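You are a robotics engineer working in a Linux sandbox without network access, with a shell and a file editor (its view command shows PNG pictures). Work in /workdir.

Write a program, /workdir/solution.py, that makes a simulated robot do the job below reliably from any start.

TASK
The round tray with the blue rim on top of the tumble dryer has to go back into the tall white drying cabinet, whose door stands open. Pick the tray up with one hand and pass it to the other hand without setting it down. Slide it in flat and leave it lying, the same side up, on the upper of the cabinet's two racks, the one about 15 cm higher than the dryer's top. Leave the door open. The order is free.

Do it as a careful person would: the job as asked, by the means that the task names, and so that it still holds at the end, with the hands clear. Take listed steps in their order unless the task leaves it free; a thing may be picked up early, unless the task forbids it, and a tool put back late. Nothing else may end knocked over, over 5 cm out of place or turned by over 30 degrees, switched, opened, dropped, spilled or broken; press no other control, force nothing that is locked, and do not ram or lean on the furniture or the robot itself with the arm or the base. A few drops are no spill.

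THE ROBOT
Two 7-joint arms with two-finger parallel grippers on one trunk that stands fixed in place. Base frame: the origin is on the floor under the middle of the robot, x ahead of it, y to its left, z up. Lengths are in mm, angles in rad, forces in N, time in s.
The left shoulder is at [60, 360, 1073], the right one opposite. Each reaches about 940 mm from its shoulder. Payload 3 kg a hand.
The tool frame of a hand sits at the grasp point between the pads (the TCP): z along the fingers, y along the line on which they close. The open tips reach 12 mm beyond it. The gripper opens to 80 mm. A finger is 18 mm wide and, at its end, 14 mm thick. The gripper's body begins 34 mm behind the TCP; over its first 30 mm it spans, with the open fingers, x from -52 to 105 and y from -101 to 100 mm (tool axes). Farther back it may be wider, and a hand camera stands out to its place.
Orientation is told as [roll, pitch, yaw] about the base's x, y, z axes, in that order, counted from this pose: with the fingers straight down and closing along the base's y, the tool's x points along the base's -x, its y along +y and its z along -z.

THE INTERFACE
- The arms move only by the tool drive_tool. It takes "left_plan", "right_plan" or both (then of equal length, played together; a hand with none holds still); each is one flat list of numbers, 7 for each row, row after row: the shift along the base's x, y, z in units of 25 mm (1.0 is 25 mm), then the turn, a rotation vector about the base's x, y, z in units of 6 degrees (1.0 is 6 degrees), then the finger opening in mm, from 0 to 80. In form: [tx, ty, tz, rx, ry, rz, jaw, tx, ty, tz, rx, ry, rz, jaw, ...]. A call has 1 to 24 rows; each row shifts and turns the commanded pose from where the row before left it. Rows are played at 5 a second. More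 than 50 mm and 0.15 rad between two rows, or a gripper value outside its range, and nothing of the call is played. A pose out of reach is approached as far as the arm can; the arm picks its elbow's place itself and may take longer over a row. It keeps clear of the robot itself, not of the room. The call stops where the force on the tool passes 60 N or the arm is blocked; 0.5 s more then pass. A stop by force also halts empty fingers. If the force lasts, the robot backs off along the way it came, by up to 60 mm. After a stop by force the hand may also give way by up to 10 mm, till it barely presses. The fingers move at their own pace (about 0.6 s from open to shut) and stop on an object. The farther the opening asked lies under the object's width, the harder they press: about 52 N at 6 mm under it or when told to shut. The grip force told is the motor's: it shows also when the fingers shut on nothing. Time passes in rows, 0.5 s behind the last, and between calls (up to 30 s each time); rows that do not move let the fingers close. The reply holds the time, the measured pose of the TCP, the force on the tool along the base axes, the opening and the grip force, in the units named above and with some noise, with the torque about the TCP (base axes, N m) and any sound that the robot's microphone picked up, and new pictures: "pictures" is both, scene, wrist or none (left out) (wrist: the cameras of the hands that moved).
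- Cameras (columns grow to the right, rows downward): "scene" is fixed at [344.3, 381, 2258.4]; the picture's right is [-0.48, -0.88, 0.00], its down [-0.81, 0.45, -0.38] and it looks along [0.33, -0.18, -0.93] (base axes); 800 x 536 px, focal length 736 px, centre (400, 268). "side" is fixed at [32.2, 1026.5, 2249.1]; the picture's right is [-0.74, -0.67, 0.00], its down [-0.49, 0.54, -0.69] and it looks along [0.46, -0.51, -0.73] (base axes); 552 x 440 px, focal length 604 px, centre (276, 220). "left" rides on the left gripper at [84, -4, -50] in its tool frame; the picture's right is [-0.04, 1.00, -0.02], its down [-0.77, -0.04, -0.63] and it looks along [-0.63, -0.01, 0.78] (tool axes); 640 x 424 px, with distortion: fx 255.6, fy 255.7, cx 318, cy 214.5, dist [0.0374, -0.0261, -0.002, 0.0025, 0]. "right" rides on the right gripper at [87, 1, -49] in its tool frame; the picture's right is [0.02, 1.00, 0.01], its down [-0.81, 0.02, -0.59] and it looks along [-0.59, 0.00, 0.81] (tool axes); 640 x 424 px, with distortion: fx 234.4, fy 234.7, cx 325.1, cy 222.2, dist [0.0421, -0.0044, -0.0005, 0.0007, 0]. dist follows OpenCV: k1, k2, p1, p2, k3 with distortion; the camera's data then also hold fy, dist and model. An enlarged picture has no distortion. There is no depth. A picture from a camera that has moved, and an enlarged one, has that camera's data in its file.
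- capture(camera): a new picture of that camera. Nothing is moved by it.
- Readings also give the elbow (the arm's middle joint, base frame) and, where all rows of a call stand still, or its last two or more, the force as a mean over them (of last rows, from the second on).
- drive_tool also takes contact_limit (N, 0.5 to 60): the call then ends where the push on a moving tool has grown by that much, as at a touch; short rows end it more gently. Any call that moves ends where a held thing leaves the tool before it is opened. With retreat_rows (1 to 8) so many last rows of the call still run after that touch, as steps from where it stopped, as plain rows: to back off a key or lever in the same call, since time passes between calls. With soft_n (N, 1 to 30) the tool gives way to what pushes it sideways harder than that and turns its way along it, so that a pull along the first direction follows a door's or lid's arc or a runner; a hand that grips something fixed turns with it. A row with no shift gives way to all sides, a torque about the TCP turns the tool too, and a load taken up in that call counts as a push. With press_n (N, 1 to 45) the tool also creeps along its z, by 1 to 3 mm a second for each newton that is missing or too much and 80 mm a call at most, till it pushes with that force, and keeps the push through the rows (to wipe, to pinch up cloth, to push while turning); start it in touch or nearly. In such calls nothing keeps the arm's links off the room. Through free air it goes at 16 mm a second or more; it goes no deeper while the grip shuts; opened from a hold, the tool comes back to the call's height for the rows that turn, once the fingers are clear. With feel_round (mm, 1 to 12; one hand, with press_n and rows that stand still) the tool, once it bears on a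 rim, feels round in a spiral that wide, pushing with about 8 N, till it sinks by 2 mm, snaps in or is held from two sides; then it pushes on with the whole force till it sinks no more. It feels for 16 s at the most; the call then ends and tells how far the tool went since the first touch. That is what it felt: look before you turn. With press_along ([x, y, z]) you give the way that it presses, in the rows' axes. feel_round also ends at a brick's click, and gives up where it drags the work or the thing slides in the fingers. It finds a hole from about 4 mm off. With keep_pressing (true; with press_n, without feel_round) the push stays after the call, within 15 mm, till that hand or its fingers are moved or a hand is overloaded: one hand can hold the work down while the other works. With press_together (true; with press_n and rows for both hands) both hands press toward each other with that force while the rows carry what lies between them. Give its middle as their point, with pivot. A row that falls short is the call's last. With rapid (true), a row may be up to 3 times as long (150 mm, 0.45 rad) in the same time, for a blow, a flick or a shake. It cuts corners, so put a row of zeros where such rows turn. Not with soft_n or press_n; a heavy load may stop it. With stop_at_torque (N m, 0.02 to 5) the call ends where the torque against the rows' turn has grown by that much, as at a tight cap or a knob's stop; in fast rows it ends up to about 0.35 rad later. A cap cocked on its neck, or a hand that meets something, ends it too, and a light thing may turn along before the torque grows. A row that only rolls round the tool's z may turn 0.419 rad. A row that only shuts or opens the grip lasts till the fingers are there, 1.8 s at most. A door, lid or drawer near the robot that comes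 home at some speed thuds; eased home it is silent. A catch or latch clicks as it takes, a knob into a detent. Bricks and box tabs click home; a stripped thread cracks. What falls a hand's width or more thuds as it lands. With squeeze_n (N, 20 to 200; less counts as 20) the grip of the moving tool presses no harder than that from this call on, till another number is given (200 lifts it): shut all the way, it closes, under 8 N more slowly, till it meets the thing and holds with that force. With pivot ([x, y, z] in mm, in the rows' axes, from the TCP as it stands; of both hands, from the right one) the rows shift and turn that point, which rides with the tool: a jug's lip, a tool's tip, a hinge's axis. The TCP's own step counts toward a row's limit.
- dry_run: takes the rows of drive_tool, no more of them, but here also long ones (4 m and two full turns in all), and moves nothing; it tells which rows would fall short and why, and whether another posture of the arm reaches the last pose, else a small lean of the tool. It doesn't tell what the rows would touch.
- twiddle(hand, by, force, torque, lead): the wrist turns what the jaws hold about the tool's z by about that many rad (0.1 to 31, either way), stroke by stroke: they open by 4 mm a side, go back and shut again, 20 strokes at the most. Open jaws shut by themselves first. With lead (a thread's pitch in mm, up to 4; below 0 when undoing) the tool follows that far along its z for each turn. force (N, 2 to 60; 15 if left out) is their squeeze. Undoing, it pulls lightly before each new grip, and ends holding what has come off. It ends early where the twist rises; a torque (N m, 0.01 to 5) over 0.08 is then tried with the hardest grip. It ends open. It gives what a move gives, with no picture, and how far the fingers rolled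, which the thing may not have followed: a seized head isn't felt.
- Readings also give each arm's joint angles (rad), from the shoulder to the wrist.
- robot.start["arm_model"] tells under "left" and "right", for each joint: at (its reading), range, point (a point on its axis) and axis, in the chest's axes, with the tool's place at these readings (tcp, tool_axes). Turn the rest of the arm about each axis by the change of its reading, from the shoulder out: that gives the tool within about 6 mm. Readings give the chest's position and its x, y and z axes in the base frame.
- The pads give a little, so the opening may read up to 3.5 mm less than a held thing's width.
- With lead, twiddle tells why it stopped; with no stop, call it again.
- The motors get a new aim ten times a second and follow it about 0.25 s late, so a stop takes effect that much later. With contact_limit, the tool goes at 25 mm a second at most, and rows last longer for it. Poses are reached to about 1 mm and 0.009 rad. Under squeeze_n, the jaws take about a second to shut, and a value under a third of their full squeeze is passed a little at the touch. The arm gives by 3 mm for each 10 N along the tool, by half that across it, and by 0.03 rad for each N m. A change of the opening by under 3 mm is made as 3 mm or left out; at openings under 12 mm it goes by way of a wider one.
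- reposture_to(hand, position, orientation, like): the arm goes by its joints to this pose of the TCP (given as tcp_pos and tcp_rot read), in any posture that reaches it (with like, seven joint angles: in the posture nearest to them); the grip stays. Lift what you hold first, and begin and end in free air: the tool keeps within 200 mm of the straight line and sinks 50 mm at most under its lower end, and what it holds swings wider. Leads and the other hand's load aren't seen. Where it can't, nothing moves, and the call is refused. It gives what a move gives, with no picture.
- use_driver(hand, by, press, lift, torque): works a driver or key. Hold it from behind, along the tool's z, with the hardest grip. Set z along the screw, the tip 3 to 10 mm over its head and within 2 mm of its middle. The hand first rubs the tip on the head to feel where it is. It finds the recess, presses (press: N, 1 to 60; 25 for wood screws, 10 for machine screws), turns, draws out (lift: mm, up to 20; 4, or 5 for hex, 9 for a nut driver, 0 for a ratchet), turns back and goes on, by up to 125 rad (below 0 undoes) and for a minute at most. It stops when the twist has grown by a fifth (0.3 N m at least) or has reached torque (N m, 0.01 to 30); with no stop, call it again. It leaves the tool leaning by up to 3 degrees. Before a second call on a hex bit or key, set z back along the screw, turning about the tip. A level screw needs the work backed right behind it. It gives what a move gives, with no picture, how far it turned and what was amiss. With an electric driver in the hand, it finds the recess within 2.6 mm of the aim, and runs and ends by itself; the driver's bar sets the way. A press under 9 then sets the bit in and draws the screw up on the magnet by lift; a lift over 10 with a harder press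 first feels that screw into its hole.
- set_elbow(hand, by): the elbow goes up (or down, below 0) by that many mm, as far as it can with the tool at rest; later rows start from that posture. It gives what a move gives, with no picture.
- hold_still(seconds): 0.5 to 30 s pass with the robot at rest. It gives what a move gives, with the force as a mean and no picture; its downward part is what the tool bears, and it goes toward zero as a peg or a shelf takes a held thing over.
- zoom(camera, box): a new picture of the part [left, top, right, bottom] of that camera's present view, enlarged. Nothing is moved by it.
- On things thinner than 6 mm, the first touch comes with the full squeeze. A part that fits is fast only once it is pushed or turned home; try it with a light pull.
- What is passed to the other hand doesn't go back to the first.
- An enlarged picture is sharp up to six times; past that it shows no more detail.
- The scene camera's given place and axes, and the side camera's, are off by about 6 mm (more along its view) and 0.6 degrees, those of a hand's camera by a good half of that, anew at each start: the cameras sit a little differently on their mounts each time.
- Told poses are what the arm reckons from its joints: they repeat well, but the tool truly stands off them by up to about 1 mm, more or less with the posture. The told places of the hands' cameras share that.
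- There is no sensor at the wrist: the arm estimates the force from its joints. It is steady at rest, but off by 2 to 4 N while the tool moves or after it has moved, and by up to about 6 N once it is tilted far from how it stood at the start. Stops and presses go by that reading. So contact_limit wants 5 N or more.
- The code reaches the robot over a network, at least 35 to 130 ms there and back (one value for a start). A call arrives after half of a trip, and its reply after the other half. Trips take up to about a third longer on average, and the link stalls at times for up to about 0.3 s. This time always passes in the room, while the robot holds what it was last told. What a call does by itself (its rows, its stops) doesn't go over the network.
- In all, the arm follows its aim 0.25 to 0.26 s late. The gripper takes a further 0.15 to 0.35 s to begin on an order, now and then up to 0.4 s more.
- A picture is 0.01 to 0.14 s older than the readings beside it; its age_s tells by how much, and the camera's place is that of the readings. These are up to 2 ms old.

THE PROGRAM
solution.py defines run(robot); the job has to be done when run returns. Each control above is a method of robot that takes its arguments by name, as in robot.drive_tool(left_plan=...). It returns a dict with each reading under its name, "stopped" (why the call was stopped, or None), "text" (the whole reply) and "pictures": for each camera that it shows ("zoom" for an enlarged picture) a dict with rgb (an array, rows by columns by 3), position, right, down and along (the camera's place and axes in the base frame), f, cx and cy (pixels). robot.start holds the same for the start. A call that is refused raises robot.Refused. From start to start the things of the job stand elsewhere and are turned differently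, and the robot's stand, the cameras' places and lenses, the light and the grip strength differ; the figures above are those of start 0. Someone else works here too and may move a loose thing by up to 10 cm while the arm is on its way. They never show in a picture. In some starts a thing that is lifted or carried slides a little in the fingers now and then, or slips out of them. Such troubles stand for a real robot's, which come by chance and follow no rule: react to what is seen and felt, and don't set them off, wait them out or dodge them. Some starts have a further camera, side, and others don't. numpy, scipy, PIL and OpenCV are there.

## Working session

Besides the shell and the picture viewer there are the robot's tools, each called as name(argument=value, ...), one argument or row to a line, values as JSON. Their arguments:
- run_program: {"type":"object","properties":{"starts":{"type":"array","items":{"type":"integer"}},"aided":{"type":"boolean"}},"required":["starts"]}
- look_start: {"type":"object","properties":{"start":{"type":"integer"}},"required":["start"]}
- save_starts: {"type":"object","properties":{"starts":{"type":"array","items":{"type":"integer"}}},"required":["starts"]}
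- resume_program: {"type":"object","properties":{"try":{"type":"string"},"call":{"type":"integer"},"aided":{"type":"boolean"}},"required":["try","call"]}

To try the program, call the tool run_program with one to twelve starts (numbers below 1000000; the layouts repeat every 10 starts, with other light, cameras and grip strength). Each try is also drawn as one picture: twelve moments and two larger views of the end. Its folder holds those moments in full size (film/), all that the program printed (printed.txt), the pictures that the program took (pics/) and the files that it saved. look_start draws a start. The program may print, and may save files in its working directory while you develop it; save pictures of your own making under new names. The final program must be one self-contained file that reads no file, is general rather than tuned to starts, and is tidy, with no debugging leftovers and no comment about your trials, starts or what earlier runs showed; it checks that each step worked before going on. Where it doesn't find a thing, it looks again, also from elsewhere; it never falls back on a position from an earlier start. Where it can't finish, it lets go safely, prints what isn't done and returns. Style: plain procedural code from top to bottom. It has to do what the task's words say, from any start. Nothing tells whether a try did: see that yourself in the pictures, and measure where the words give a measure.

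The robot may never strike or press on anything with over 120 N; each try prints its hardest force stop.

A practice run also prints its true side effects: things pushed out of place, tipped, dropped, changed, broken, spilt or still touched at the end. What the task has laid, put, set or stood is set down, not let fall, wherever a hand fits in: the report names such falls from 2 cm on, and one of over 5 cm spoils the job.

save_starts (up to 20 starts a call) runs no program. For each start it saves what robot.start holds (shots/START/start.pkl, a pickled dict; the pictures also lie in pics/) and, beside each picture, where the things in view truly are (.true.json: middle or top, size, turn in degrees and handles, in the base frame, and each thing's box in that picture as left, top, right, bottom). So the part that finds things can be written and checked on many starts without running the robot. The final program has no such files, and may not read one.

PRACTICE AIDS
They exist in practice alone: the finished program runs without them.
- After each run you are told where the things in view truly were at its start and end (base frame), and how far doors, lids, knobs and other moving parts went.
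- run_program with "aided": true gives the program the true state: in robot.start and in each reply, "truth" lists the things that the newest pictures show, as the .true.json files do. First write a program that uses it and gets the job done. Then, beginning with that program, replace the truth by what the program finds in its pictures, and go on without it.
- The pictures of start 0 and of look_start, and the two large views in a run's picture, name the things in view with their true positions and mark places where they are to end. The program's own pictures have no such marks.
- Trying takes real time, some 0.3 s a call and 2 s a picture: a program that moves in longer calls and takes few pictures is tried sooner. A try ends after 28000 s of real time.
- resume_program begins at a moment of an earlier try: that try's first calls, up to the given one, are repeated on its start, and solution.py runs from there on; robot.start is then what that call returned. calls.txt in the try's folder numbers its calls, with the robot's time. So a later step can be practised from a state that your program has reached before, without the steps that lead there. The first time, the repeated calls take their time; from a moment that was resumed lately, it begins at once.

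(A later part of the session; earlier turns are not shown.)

run_program(
  starts=[30,31,32,33,34,35,36,37,38,39],
)

```text
start 30: the program ran to its end; ended at 123 s after 60 calls; force stops 0; side effects: none; picture: runs/006_start30/film.png
truly, at the start (base frame, mm): round tray middle [895.0, -233.0, 972.0], turned -33.0 degrees; drying cabinet upper rack top [879.0, 608.0, 996.0], turned -86.0 degrees; cabinet timer middle [624.0, 200.0, 1226.0], turned to 0.0 degrees (shut 0.0, open 270.0)
truly, at the end (base frame, mm): round tray middle [875.0, 597.0, 1002.0], turned 58.0 degrees; drying cabinet upper rack top [879.0, 608.0, 996.0], turned -86.0 degrees; tumble dryer program dial middle [590.0, -208.0, 772.0], turned to -0.0 degrees (shut 0.0, open 315.0); cabinet timer middle [624.0, 200.0, 1226.0], turned to 0.0 degrees (shut 0.0, open 270.0); tumble dryer water tank middle [660.0, -20.0, 764.0], slid to 0.0 (shut 0.0, open 200.0); tumble dryer start button middle [616.0, -467.0, 756.0], slid to -0.0 (shut 0.0, open 2.0)
truly, parts that move: cabinet timer turns from 0 (shut) to 270 (open) degrees: 0 at the start, 0 to 0 on the way, 0 at the end; tumble dryer start button slides from 0 (shut) to 2 (open) mm: -0 at the start, -0 to -0 on the way, -0 at the end; tumble dryer power button slides from 0 (shut) to 2 (open) mm: -0 at the start, -0 to -0 on the way, -0 at the end; tumble dryer program dial turns from 0 (shut) to 315 (open) degrees: -0 at the start, -0 to -0 on the way, -0 at the end; tumble dryer water tank slides from 0 (shut) to 200 (open) mm: 0 at the start, 0 to 0 on the way, 0 at the end
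Done: the tray lies flat on the upper rack.

start 31: the program ran to its end; ended at 124 s after 60 calls; force stops 0; side effects: none; picture: runs/006_start31/film.png
truly, at the start (base frame, mm): round tray middle [748.0, -379.0, 977.0], turned 141.0 degrees; drying cabinet upper rack top [875.0, 561.0, 1001.0], turned -89.0 degrees; cabinet timer middle [602.0, 164.0, 1231.0], turned to 0.0 degrees (shut 0.0, open 270.0); fusing tape box middle [758.0, -372.0, 911.0], turned -179.0 degrees; tumble dryer program dial middle [550.0, -242.0, 778.0], turned to -0.0 degrees (shut 0.0, open 315.0)
truly, at the end (base frame, mm): round tray middle [867.0, 543.0, 1007.0], turned -138.0 degrees; drying cabinet upper rack top [875.0, 561.0, 1001.0], turned -89.0 degrees; tumble dryer program dial middle [550.0, -242.0, 778.0], turned to -0.0 degrees (shut 0.0, open 315.0); cabinet timer middle [602.0, 164.0, 1231.0], turned to 0.0 degrees (shut 0.0, open 270.0); tumble dryer water tank middle [629.0, -57.0, 770.0], slid to 0.0 (shut 0.0, open 200.0); fusing tape box middle [758.0, -372.0, 911.0], turned -179.0 degrees
truly, parts that move: cabinet timer turns from 0 (shut) to 270 (open) degrees: 0 at the start, 0 to 0 on the way, 0 at the end; tumble dryer program dial turns from 0 (shut) to 315 (open) degrees: -0 at the start, -0 to -0 on the way, -0 at the end; tumble dryer start button slides from 0 (shut) to 2 (open) mm: -0 at the start, -0 to -0 on the way, -0 at the end; tumble dryer power button slides from 0 (shut) to 2 (open) mm: -0 at the start, -0 to -0 on the way, -0 at the end; tumble dryer water tank slides from 0 (shut) to 200 (open) mm: 0 at the start, 0 to 0 on the way, 0 at the end; drying cabinet door turns from 0 (shut) to 100 (open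) degrees: 100 at the start, 100 to 100 on the way, 100 at the end
Done: the tray lies flat on the upper rack.

start 32: the program ran to its end; ended at 126 s after 60 calls; force stops 0; side effects: none; picture: runs/006_start32/film.png
truly, at the start (base frame, mm): round tray middle [905.0, -363.0, 977.0], turned -4.0 degrees; drying cabinet upper rack top [868.0, 454.0, 1001.0], turned -88.0 degrees; cabinet timer middle [597.0, 57.0, 1231.0], turned to 0.0 degrees (shut 0.0, open 270.0); felt dryer ball middle [1032.0, -236.0, 1303.0], turned -178.0 degrees; felt dryer ball middle [1030.0, -166.0, 1303.0], turned -178.0 degrees; felt dryer ball middle [1028.0, -96.0, 1303.0], turned -178.0 degrees; dryer ball tray middle [1067.0, -200.0, 1289.0], turned -88.0 degrees
truly, at the end (base frame, mm): round tray middle [865.0, 440.0, 1007.0], turned 131.0 degrees; drying cabinet upper rack top [868.0, 454.0, 1001.0], turned -88.0 degrees; tumble dryer program dial middle [547.0, -349.0, 778.0], turned to -0.0 degrees (shut 0.0, open 315.0); tumble dryer water tank middle [624.0, -164.0, 770.0], slid to 0.0 (shut 0.0, open 200.0); cabinet timer middle [597.0, 57.0, 1231.0], turned to 0.0 degrees (shut 0.0, open 270.0)
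truly, parts that move: cabinet timer turns from 0 (shut) to 270 (open) degrees: 0 at the start, 0 to 0 on the way, 0 at the end; drying cabinet door turns from 0 (shut) to 100 (open) degrees: 100 at the start, 100 to 100 on the way, 100 at the end; tumble dryer program dial turns from 0 (shut) to 315 (open) degrees: -0 at the start, -0 to -0 on the way, -0 at the end; tumble dryer water tank slides from 0 (shut) to 200 (open) mm: 0 at the start, 0 to 0 on the way, 0 at the end
Done: the tray lies flat on the upper rack.

start 33: the program ran to its end; ended at 125 s after 60 calls; force stops 0; side effects: none; picture: runs/006_start33/film.png
truly, at the start (base frame, mm): round tray middle [791.0, -383.0, 973.0], turned -104.0 degrees; drying cabinet upper rack top [930.0, 502.0, 997.0], turned -90.0 degrees; cabinet timer middle [652.0, 110.0, 1227.0], turned to 0.0 degrees (shut 0.0, open 270.0); fusing tape box middle [799.0, -376.0, 907.0], turned -180.0 degrees; tumble dryer program dial middle [594.0, -295.0, 774.0], turned to -0.0 degrees (shut 0.0, open 315.0)
truly, at the end (base frame, mm): round tray middle [924.0, 504.0, 1003.0], turned -18.0 degrees; drying cabinet upper rack top [930.0, 502.0, 997.0], turned -90.0 degrees; tumble dryer program dial middle [594.0, -295.0, 774.0], turned to -0.0 degrees (shut 0.0, open 315.0); tumble dryer water tank middle [675.0, -111.0, 766.0], slid to 0.0 (shut 0.0, open 200.0); cabinet timer middle [652.0, 110.0, 1227.0], turned to 0.0 degrees (shut 0.0, open 270.0); fusing tape box middle [799.0, -376.0, 907.0], turned -180.0 degrees
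truly, parts that move: cabinet timer turns from 0 (shut) to 270 (open) degrees: 0 at the start, 0 to 0 on the way, 0 at the end; tumble dryer program dial turns from 0 (shut) to 315 (open) degrees: -0 at the start, -0 to -0 on the way, -0 at the end; tumble dryer start button slides from 0 (shut) to 2 (open) mm: -0 at the start, -0 to -0 on the way, -0 at the end; tumble dryer power button slides from 0 (shut) to 2 (open) mm: -0 at the start, -0 to -0 on the way, -0 at the end; tumble dryer water tank slides from 0 (shut) to 200 (open) mm: 0 at the start, 0 to 0 on the way, 0 at the end; drying cabinet door turns from 0 (shut) to 100 (open) degrees: 100 at the start, 100 to 100 on the way, 100 at the end
Done: the tray lies flat on the upper rack.

start 34: the program ran to its end; ended at 122 s after 60 calls; force stops 0; side effects: none; picture: runs/006_start34/film.png
truly, at the start (base frame, mm): round tray middle [847.0, -401.0, 974.0], turned 38.0 degrees; drying cabinet upper rack top [944.0, 438.0, 998.0], turned -92.0 degrees; cabinet timer middle [652.0, 56.0, 1228.0], turned to 0.0 degrees (shut 0.0, open 270.0)
truly, at the end (base frame, mm): round tray middle [941.0, 431.0, 1004.0], turned 128.0 degrees; drying cabinet upper rack top [944.0, 438.0, 998.0], turned -92.0 degrees; tumble dryer program dial middle [580.0, -347.0, 775.0], turned to -0.0 degrees (shut 0.0, open 315.0); tumble dryer water tank middle [668.0, -166.0, 767.0], slid to 0.0 (shut 0.0, open 200.0); cabinet timer middle [652.0, 56.0, 1228.0], turned to 0.0 degrees (shut 0.0, open 270.0)
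truly, parts that move: cabinet timer turns from 0 (shut) to 270 (open) degrees: 0 at the start, 0 to 0 on the way, 0 at the end; drying cabinet door turns from 0 (shut) to 100 (open) degrees: 100 at the start, 100 to 100 on the way, 100 at the end; tumble dryer start button slides from 0 (shut) to 2 (open) mm: -0 at the start, -0 to -0 on the way, -0 at the end; tumble dryer power button slides from 0 (shut) to 2 (open) mm: -0 at the start, -0 to -0 on the way, -0 at the end; tumble dryer program dial turns from 0 (shut) to 315 (open) degrees: -0 at the start, -0 to -0 on the way, -0 at the end; tumble dryer water tank slides from 0 (shut) to 200 (open) mm: 0 at the start, 0 to 0 on the way, 0 at the end
Done: the tray lies flat on the upper rack.

start 35: the program ran to its end; ended at 126 s after 60 calls; force stops 0; side effects: none; picture: runs/006_start35/film.png
truly, at the start (base frame, mm): round tray middle [763.0, -279.0, 980.0], turned 161.0 degrees; cabinet timer middle [612.0, 193.0, 1234.0], turned to 0.0 degrees (shut 0.0, open 270.0)
truly, at the end (base frame, mm): round tray middle [874.0, 590.0, 1010.0], turned -112.0 degrees; drying cabinet upper rack top [877.0, 595.0, 1004.0], turned -88.0 degrees; tumble dryer program dial middle [569.0, -214.0, 781.0], turned to -0.0 degrees (shut 0.0, open 315.0); fusing tape box middle [776.0, -285.0, 914.0], turned -178.0 degrees; tumble dryer water tank middle [643.0, -28.0, 773.0], slid to 0.0 (shut 0.0, open 200.0); cabinet timer middle [612.0, 193.0, 1234.0], turned to 0.0 degrees (shut 0.0, open 270.0)
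truly, parts that move: cabinet timer turns from 0 (shut) to 270 (open) degrees: 0 at the start, 0 to 0 on the way, 0 at the end; tumble dryer start button slides from 0 (shut) to 2 (open) mm: -0 at the start, -0 to -0 on the way, -0 at the end; tumble dryer power button slides from 0 (shut) to 2 (open) mm: -0 at the start, -0 to -0 on the way, -0 at the end; tumble dryer program dial turns from 0 (shut) to 315 (open) degrees: -0 at the start, -0 to -0 on the way, -0 at the end; tumble dryer water tank slides from 0 (shut) to 200 (open) mm: 0 at the start, 0 to 0 on the way, 0 at the end; drying cabinet door turns from 0 (shut) to 100 (open) degrees: 100 at the start, 100 to 100 on the way, 100 at the end
Done: the tray lies flat on the upper rack.

start 36: the program ran to its end; ended at 127 s after 60 calls; force stops 0; side effects: none; picture: runs/006_start36/film.png
truly, at the start (base frame, mm): round tray middle [729.0, -234.0, 971.0], turned 152.0 degrees; drying cabinet upper rack top [911.0, 555.0, 995.0], turned -91.0 degrees; cabinet timer middle [620.0, 172.0, 1225.0], turned to 0.0 degrees (shut 0.0, open 270.0)
truly, at the end (base frame, mm): round tray middle [904.0, 543.0, 1001.0], turned -126.0 degrees; drying cabinet upper rack top [911.0, 555.0, 995.0], turned -91.0 degrees; tumble dryer program dial middle [549.0, -232.0, 772.0], turned to -0.0 degrees (shut 0.0, open 315.0); fusing tape box middle [754.0, -232.0, 905.0], turned 179.0 degrees; cabinet timer middle [620.0, 172.0, 1225.0], turned to 0.0 degrees (shut 0.0, open 270.0); tumble dryer water tank middle [636.0, -51.0, 764.0], slid to 0.0 (shut 0.0, open 200.0)
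truly, parts that move: cabinet timer turns from 0 (shut) to 270 (open) degrees: 0 at the start, 0 to 0 on the way, 0 at the end; tumble dryer program dial turns from 0 (shut) to 315 (open) degrees: -0 at the start, -0 to -0 on the way, -0 at the end; tumble dryer start button slides from 0 (shut) to 2 (open) mm: -0 at the start, -0 to -0 on the way, -0 at the end; tumble dryer power button slides from 0 (shut) to 2 (open) mm: -0 at the start, -0 to -0 on the way, -0 at the end; tumble dryer water tank slides from 0 (shut) to 200 (open) mm: 0 at the start, 0 to 0 on the way, 0 at the end; drying cabinet door turns from 0 (shut) to 100 (open) degrees: 100 at the start, 100 to 100 on the way, 100 at the end
Done: the tray lies flat on the upper rack.

start 37: the program ran to its end; ended at 121 s after 60 calls; force stops 0; side effects: none; picture: runs/006_start37/film.png
truly, at the start (base frame, mm): round tray middle [745.0, -296.0, 970.0], turned 45.0 degrees; drying cabinet upper rack top [849.0, 399.0, 994.0], turned -86.0 degrees; cabinet timer middle [596.0, -10.0, 1224.0], turned to 0.0 degrees (shut 0.0, open 270.0); fusing tape box middle [761.0, -308.0, 904.0], turned -176.0 degrees
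truly, at the end (base frame, mm): round tray middle [847.0, 384.0, 1000.0], turned 114.0 degrees; drying cabinet upper rack top [849.0, 399.0, 994.0], turned -86.0 degrees; cabinet timer middle [596.0, -10.0, 1224.0], turned to 0.0 degrees (shut 0.0, open 270.0); tumble dryer water tank middle [633.0, -230.0, 762.0], slid to 0.0 (shut 0.0, open 200.0); tumble dryer program dial middle [564.0, -418.0, 770.0], turned to -0.0 degrees (shut 0.0, open 315.0); fusing tape box middle [761.0, -308.0, 904.0], turned -176.0 degrees
truly, parts that move: cabinet timer turns from 0 (shut) to 270 (open) degrees: 0 at the start, 0 to 0 on the way, 0 at the end; drying cabinet door turns from 0 (shut) to 100 (open) degrees: 100 at the start, 100 to 100 on the way, 100 at the end; tumble dryer program dial turns from 0 (shut) to 315 (open) degrees: -0 at the start, -0 to -0 on the way, -0 at the end; tumble dryer power button slides from 0 (shut) to 2 (open) mm: -0 at the start, -0 to -0 on the way, -0 at the end; tumble dryer water tank slides from 0 (shut) to 200 (open) mm: 0 at the start, 0 to 0 on the way, 0 at the end
Done: the tray lies flat on the upper rack.

start 38: the program ran to its end; ended at 122 s after 60 calls; force stops 0; side effects: none; picture: runs/006_start38/film.png
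truly, at the start (base frame, mm): round tray middle [858.0, -185.0, 985.0], turned -44.0 degrees; drying cabinet upper rack top [835.0, 639.0, 1009.0], turned -84.0 degrees
truly, at the end (base frame, mm): round tray middle [829.0, 634.0, 1015.0], turned 42.0 degrees; drying cabinet upper rack top [835.0, 639.0, 1009.0], turned -84.0 degrees; tumble dryer program dial middle [581.0, -188.0, 786.0], turned to -0.0 degrees (shut 0.0, open 315.0); cabinet timer middle [597.0, 221.0, 1239.0], turned to 0.0 degrees (shut 0.0, open 270.0); tumble dryer water tank middle [643.0, 3.0, 778.0], slid to 0.0 (shut 0.0, open 200.0)
truly, parts that move: cabinet timer turns from 0 (shut) to 270 (open) degrees: 0 at the start, 0 to 0 on the way, 0 at the end; tumble dryer start button slides from 0 (shut) to 2 (open) mm: -0 at the start, -0 to -0 on the way, -0 at the end; tumble dryer power button slides from 0 (shut) to 2 (open) mm: -0 at the start, -0 to -0 on the way, -0 at the end; tumble dryer program dial turns from 0 (shut) to 315 (open) degrees: -0 at the start, -0 to -0 on the way, -0 at the end; tumble dryer water tank slides from 0 (shut) to 200 (open) mm: 0 at the start, 0 to 0 on the way, 0 at the end; drying cabinet door turns from 0 (shut) to 100 (open) degrees: 100 at the start, 100 to 100 on the way, 100 at the end
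Done: the tray lies flat on the upper rack.

start 39: the program ran to its end; ended at 126 s after 60 calls; force stops 0; side effects: none; picture: runs/006_start39/film.png
truly, at the start (base frame, mm): round tray middle [683.0, -340.0, 973.0], turned 66.0 degrees; drying cabinet upper rack top [924.0, 488.0, 997.0], turned -89.0 degrees; cabinet timer middle [651.0, 92.0, 1227.0], turned to 0.0 degrees (shut 0.0, open 270.0)
truly, at the end (base frame, mm): round tray middle [918.0, 483.0, 1003.0], turned 145.0 degrees; drying cabinet upper rack top [924.0, 488.0, 997.0], turned -89.0 degrees; fusing tape box middle [698.0, -347.0, 907.0], turned -179.0 degrees; tumble dryer program dial middle [599.0, -314.0, 773.0], turned to -0.0 degrees (shut 0.0, open 315.0); tumble dryer water tank middle [677.0, -129.0, 765.0], slid to 0.0 (shut 0.0, open 200.0); cabinet timer middle [651.0, 92.0, 1227.0], turned to 0.0 degrees (shut 0.0, open 270.0)
truly, parts that move: cabinet timer turns from 0 (shut) to 270 (open) degrees: 0 at the start, 0 to 0 on the way, 0 at the end; drying cabinet door turns from 0 (shut) to 100 (open) degrees: 100 at the start, 100 to 100 on the way, 100 at the end; tumble dryer start button slides from 0 (shut) to 2 (open) mm: -0 at the start, -0 to -0 on the way, -0 at the end; tumble dryer power button slides from 0 (shut) to 2 (open) mm: -0 at the start, -0 to -0 on the way, -0 at the end; tumble dryer program dial turns from 0 (shut) to 315 (open) degrees: -0 at the start, -0 to -0 on the way, -0 at the end; tumble dryer water tank slides from 0 (shut) to 200 (open) mm: 0 at the start, 0 to 0 on the way, 0 at the end
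Done: the tray lies flat on the upper rack.
```

```bash
cd /workdir && cat runs/006_start32/log.txt | cut -c1-220; grep -h "grip_heading\|TEXT" runs/006_*/log.txt | cut -c1-250
```

```text
2.4 move True left [399.8, 263.4, 1289.6] [-0.4, 0.0, -1.9] 79.9 [0.14, -0.6, 0.09, 2.08, 0.05, 1.66, 0.22] 
2.4 move True right [400.3, -229.9, 1289.4] [1.2, -0.3, -0.2] 79.9 [0.18, -0.57, 0.12, 2.06, 0.07, 1.65, 0.29] 
3.8 move True right [449.9, -260.6, 1300.7] [1.6, -0.2, -0.3] 79.9 [0.13, -0.58, 0.11, 2.09, -0.0, 1.43, 0.32] 
3.8 find_tray [909.6, -362.1, 983.3, 155.0]
6.1 move True left [399.5, 420.4, 1343.1] [-0.7, 0.0, -1.0] 79.9 [0.01, -0.67, -0.1, 2.02, -0.08, 1.65, 0.12] 
8.1 move True left [400.0, 299.6, 1263.0] [-0.6, 1.7, -1.7] 79.9 [0.0, -0.8, 0.16, 2.33, -0.01, 1.39, 0.51] 
10.2 move True left [400.4, 449.9, 1183.3] [0.7, 0.8, -1.9] 79.9 [-0.02, -0.9, -0.2, 2.63, -0.16, 1.06, 0.02] 
11.7 move True left [399.3, 420.3, 1113.7] [-0.3, 1.6, -1.3] 79.9 [-0.04, -0.97, -0.13, 2.9, -0.2, 0.77, 0.18] 
11.7 fit_rack {'edge': [644.8, 437.0, 1002.3], 'yaw': 1.5, 'width': 615.0}
18.7 move True right [449.8, -260.1, 1299.9] [0.6, -1.8, 1.1] 79.9 [0.13, -0.58, 0.11, 2.09, -0.0, 1.43, 0.32] 
18.7 find_tray [909.6, -362.2, 983.2, 155.0]
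22.2 move True right [698.3, -575.4, 1122.3] [1.3, -0.4, 0.5] 79.9 [-0.0, 0.31, -0.47, 1.6, 0.51, 1.18, -1.42] 
26.0 move True left [406.3, -110.1, 1243.0] [-0.2, 2.0, -1.5] 79.9 [0.38, -0.1, 0.56, 1.8, -0.08, 1.18, 0.51] 
26.0 find_tray [904.3, -359.9, 985.3, 155.0]
26.0 find_tray [903.9, -365.0, 987.1, 155.0]
26.0 size_tray [902.2, -362.0, 987.3, 153.8]
26.0 fit_carton [[827.4, -451.4, 852.3], -0.5]
26.0 survey_tray [[902.2, -362.0, 987.3, 153.8], [[827.4, -451.4, 852.3], -0.5], [903.9, -365.0, 987.1, 155.0]]
26.0 grip_heading 24
31.5 move True right [719.9, -442.1, 1097.6] [-0.1, -2.4, 0.3] 79.9 [-0.06, 0.16, -0.21, 2.17, 2.29, 0.99, -0.96] 
31.5 find_tray [901.5, -367.4, 989.1, 153.8]
31.5 look_for_tray [901.5, -367.4, 989.1, 153.8]
34.2 move True right [719.8, -448.2, 1053.8] [-0.1, -2.4, 2.1] 79.9 [-0.08, 0.24, -0.22, 2.18, 2.31, 1.07, -1.02] 
34.2 find_tray [903.4, -364.8, 987.1, 155.0]
34.2 stayed True
38.0 move True right [720.0, -448.6, 984.3] [0.5, -3.5, 0.7] 79.9 [-0.06, 0.39, -0.25, 2.18, 2.37, 1.19, -1.1] 
38.0 find_tray [903.5, -364.8, 987.2, 155.0]
38.0 stayed True
41.6 move True right [782.4, -420.7, 983.7] [-0.6, -1.7, 1.1] 79.9 [-0.02, 0.51, -0.21, 1.97, 2.42, 1.09, -1.07] 
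41.6 find_tray [904.5, -365.0, 986.6, 155.0]
41.6 stayed True
47.4 move True right [782.5, -420.6, 1019.6] [-0.8, -2.3, -2.5] 11.9 [-0.01, 0.44, -0.21, 1.98, 2.41, 1.04, -1.03] 
47.4 pick_up True
51.0 move True left [407.5, 193.8, 1158.6] [0.8, 3.7, -0.2] 79.9 [0.53, -0.57, -0.6, 2.73, 1.33, 1.37, -0.65] 
55.9 move True right [333.7, -474.9, 1042.8] [-0.3, -2.6, -1.2] 11.9 [-0.52, -0.34, -0.64, 2.87, 1.09, 1.64, -0.99] 
59.5 move True right [407.9, -160.9, 1042.4] [-1.4, -1.4, -1.2] 11.9 [0.08, -0.17, -0.1, 2.75, 1.54, 1.57, -1.01] 
59.5 find_tray [402.3, -17.8, 1048.2, 153.8]
59.5 look_for_tray [402.3, -17.8, 1048.2, 153.8]
61.6 move True left [402.4, 181.0, 1042.3] [1.8, 3.6, 0.5] 79.9 [0.61, -0.24, -0.7, 2.77, 1.43, 1.48, -1.0] 
65.1 move True left [402.7, 112.5, 1041.6] [1.2, 5.0, -0.7] 79.9 [0.72, -0.21, -0.57, 2.76, 1.64, 1.39, -1.02] 
68.5 pass_over True
74.0 move True right [407.8, -229.3, 1042.3] [-0.2, -0.1, 1.0] 79.6 [-0.03, -0.15, -0.22, 2.72, 1.35, 1.67, -1.02] 
76.8 move True left [373.2, 311.0, 1042.5] [0.8, 5.3, -0.7] 11.9 [0.3, -0.44, -0.88, 2.88, 1.13, 1.46, -0.94] 
79.0 move True left [387.7, 418.0, 1042.4] [2.5, 3.1, -0.3] 11.9 [0.09, -0.5, -0.96, 2.89, 1.18, 1.34, -0.93] 
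83.4 move True left [479.5, 446.9, 1042.2] [3.3, 4.7, -0.1] 11.9 [0.27, -0.41, -0.89, 2.83, 1.82, 1.08, -1.13] 
89.5 move True left [609.8, 481.4, 1043.0] [1.8, 4.1, -2.0] 11.9 [0.43, 0.01, -0.84, 2.52, 2.31, 1.14, -1.12] 
89.5 TEXT ["stopped in row 18 (left hand): the force on the tool changed by as much as was asked; the commanded pose now lies on the row's line, as far along as the tool got"]
93.6 move False left [609.7, 481.6, 1007.3] [1.1, 2.8, 0.0] 11.9 [0.4, 0.14, -0.83, 2.53, 2.36, 1.27, -1.14] stopped in row 18 (left hand): the force on the tool changed by as much as was asked; the commanded pose now li
95.0 move True left [609.6, 481.9, 1010.8] [1.6, 4.0, -1.6] 11.9 [0.4, 0.12, -0.83, 2.53, 2.35, 1.25, -1.13] 
95.0 TEXT ["stopped in row 5 (left hand): the force on the tool changed by as much as was asked; the commanded pose now lies on the row's line, as far along as the tool got"]
96.7 move False left [609.7, 481.6, 1007.4] [3.3, 5.3, -1.5] 11.9 [0.4, 0.14, -0.83, 2.53, 2.36, 1.26, -1.14] stopped in row 5 (left hand): the force on the tool changed by as much as was asked; the commanded pose now li
96.7 lower_to_rest True
102.1 move True left [545.1, 503.2, 1006.8] [3.5, 3.3, -1.7] 79.9 [0.33, -0.01, -0.89, 2.67, 2.19, 1.27, -1.18] 
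102.1 lay_down 1001.4
103.8 move True left [545.2, 503.0, 1097.1] [1.6, 5.1, -2.4] 79.9 [0.28, -0.36, -0.78, 2.64, 2.08, 0.92, -1.09] 
110.8 move True left [495.6, 432.7, 1200.3] [1.3, 1.8, -2.5] 59.8 [-0.19, -0.53, 0.01, 2.34, 0.05, 1.08, -0.17] 
110.8 find_tray [737.3, 441.2, 1017.3, 153.8]
110.8 look_for_tray [737.3, 441.2, 1017.3, 153.8]
112.8 move True left [540.4, 438.8, 1058.5] [-0.4, 0.8, -1.5] 59.8 [-0.18, -0.25, 0.01, 2.43, 0.04, 0.78, -0.19] 
114.8 move True left [540.5, 438.6, 1018.5] [1.1, 0.7, -0.7] 59.8 [-0.17, -0.19, 0.0, 2.48, 0.05, 0.68, -0.2] 
122.0 move True left [704.1, 440.7, 1018.4] [-1.8, 1.0, -0.8] 59.8 [-0.14, 0.27, 0.02, 1.9, 0.02, 0.8, -0.13] 
123.6 move True left [673.7, 439.8, 1048.6] [-0.3, 1.8, -1.7] 59.8 [-0.15, 0.14, 0.01, 2.0, 0.02, 0.82, -0.13] 
125.8 move True left [494.7, 433.9, 1201.2] [-0.7, -0.1, -1.9] 59.8 [-0.16, -0.53, -0.02, 2.34, 0.04, 1.08, -0.17] 
125.8 find_tray [860.6, 439.4, 1017.5, 153.8]
125.8 look_for_tray [860.6, 439.4, 1017.5, 153.8]
125.8 slide_in None
23.6 grip_heading 72
86.9 TEXT ["stopped in row 18 (left hand): the force on the tool changed by as much as was asked; the commanded pose now lies on the row's line, as far along as the tool got"]
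92.3 TEXT ["stopped in row 5 (left hand): the force on the tool changed by as much as was asked; the commanded pose now lies on the row's line, as far along as the tool got"]
24.6 grip_heading 76
88.0 TEXT ["stopped in row 19 (left hand): the force on the tool changed by as much as was asked; the commanded pose now lies on the row's line, as far along as the tool got"]
93.8 TEXT ["stopped in row 5 (left hand): the force on the tool changed by as much as was asked; the commanded pose now lies on the row's line, as far along as the tool got"]
26.0 grip_heading 24
89.5 TEXT ["stopped in row 18 (left hand): the force on the tool changed by as much as was asked; the commanded pose now lies on the row's line, as far along as the tool got"]
95.0 TEXT ["stopped in row 5 (left hand): the force on the tool changed by as much as was asked; the commanded pose now lies on the row's line, as far along as the tool got"]
25.4 grip_heading 76
89.2 TEXT ["stopped in row 18 (left hand): the force on the tool changed by as much as was asked; the commanded pose now lies on the row's line, as far along as the tool got"]
94.7 TEXT ["stopped in row 5 (left hand): the force on the tool changed by as much as was asked; the commanded pose now lies on the row's line, as far along as the tool got"]
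24.0 grip_heading 68
86.3 TEXT ["stopped in row 18 (left hand): the force on the tool changed by as much as was asked; the commanded pose now lies on the row's line, as far along as the tool got"]
91.8 TEXT ["stopped in row 5 (left hand): the force on the tool changed by as much as was asked; the commanded pose now lies on the row's line, as far along as the tool got"]
25.1 grip_heading 76
89.6 TEXT ["stopped in row 15 (left hand): the force on the tool changed by as much as was asked; the commanded pose now lies on the row's line, as far along as the tool got"]
94.7 TEXT ["stopped in row 5 (left hand): the force on the tool changed by as much as was asked; the commanded pose now lies on the row's line, as far along as the tool got"]
24.6 grip_heading 76
88.7 TEXT ["stopped in row 19 (left hand): the force on the tool changed by as much as was asked; the commanded pose now lies on the row's line, as far along as the tool got"]
94.5 TEXT ["stopped in row 5 (left hand): the force on the tool changed by as much as was asked; the commanded pose now lies on the row's line, as far along as the tool got"]
24.7 grip_heading 88
84.2 TEXT ["stopped in row 16 (left hand): the force on the tool changed by as much as was asked; the commanded pose now lies on the row's line, as far along as the tool got"]
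89.4 TEXT ["stopped in row 5 (left hand): the force on the tool changed by as much as was asked; the commanded pose now lies on the row's line, as far along as the tool got"]
23.5 grip_heading 80
86.3 TEXT ["stopped in row 17 (left hand): the force on the tool changed by as much as was asked; the commanded pose now lies on the row's line, as far along as the tool got"]
91.5 TEXT ["stopped in row 5 (left hand): the force on the tool changed by as much as was asked; the commanded pose now lies on the row's line, as far along as the tool got"]
26.1 grip_heading 82
89.0 TEXT ["stopped in row 16 (left hand): the force on the tool changed by as much as was asked; the commanded pose now lies on the row's line, as far along as the tool got"]
94.3 TEXT ["stopped in row 5 (left hand): the force on the tool changed by as much as was asked; the commanded pose now lies on the row's line, as far along as the tool got"]
```

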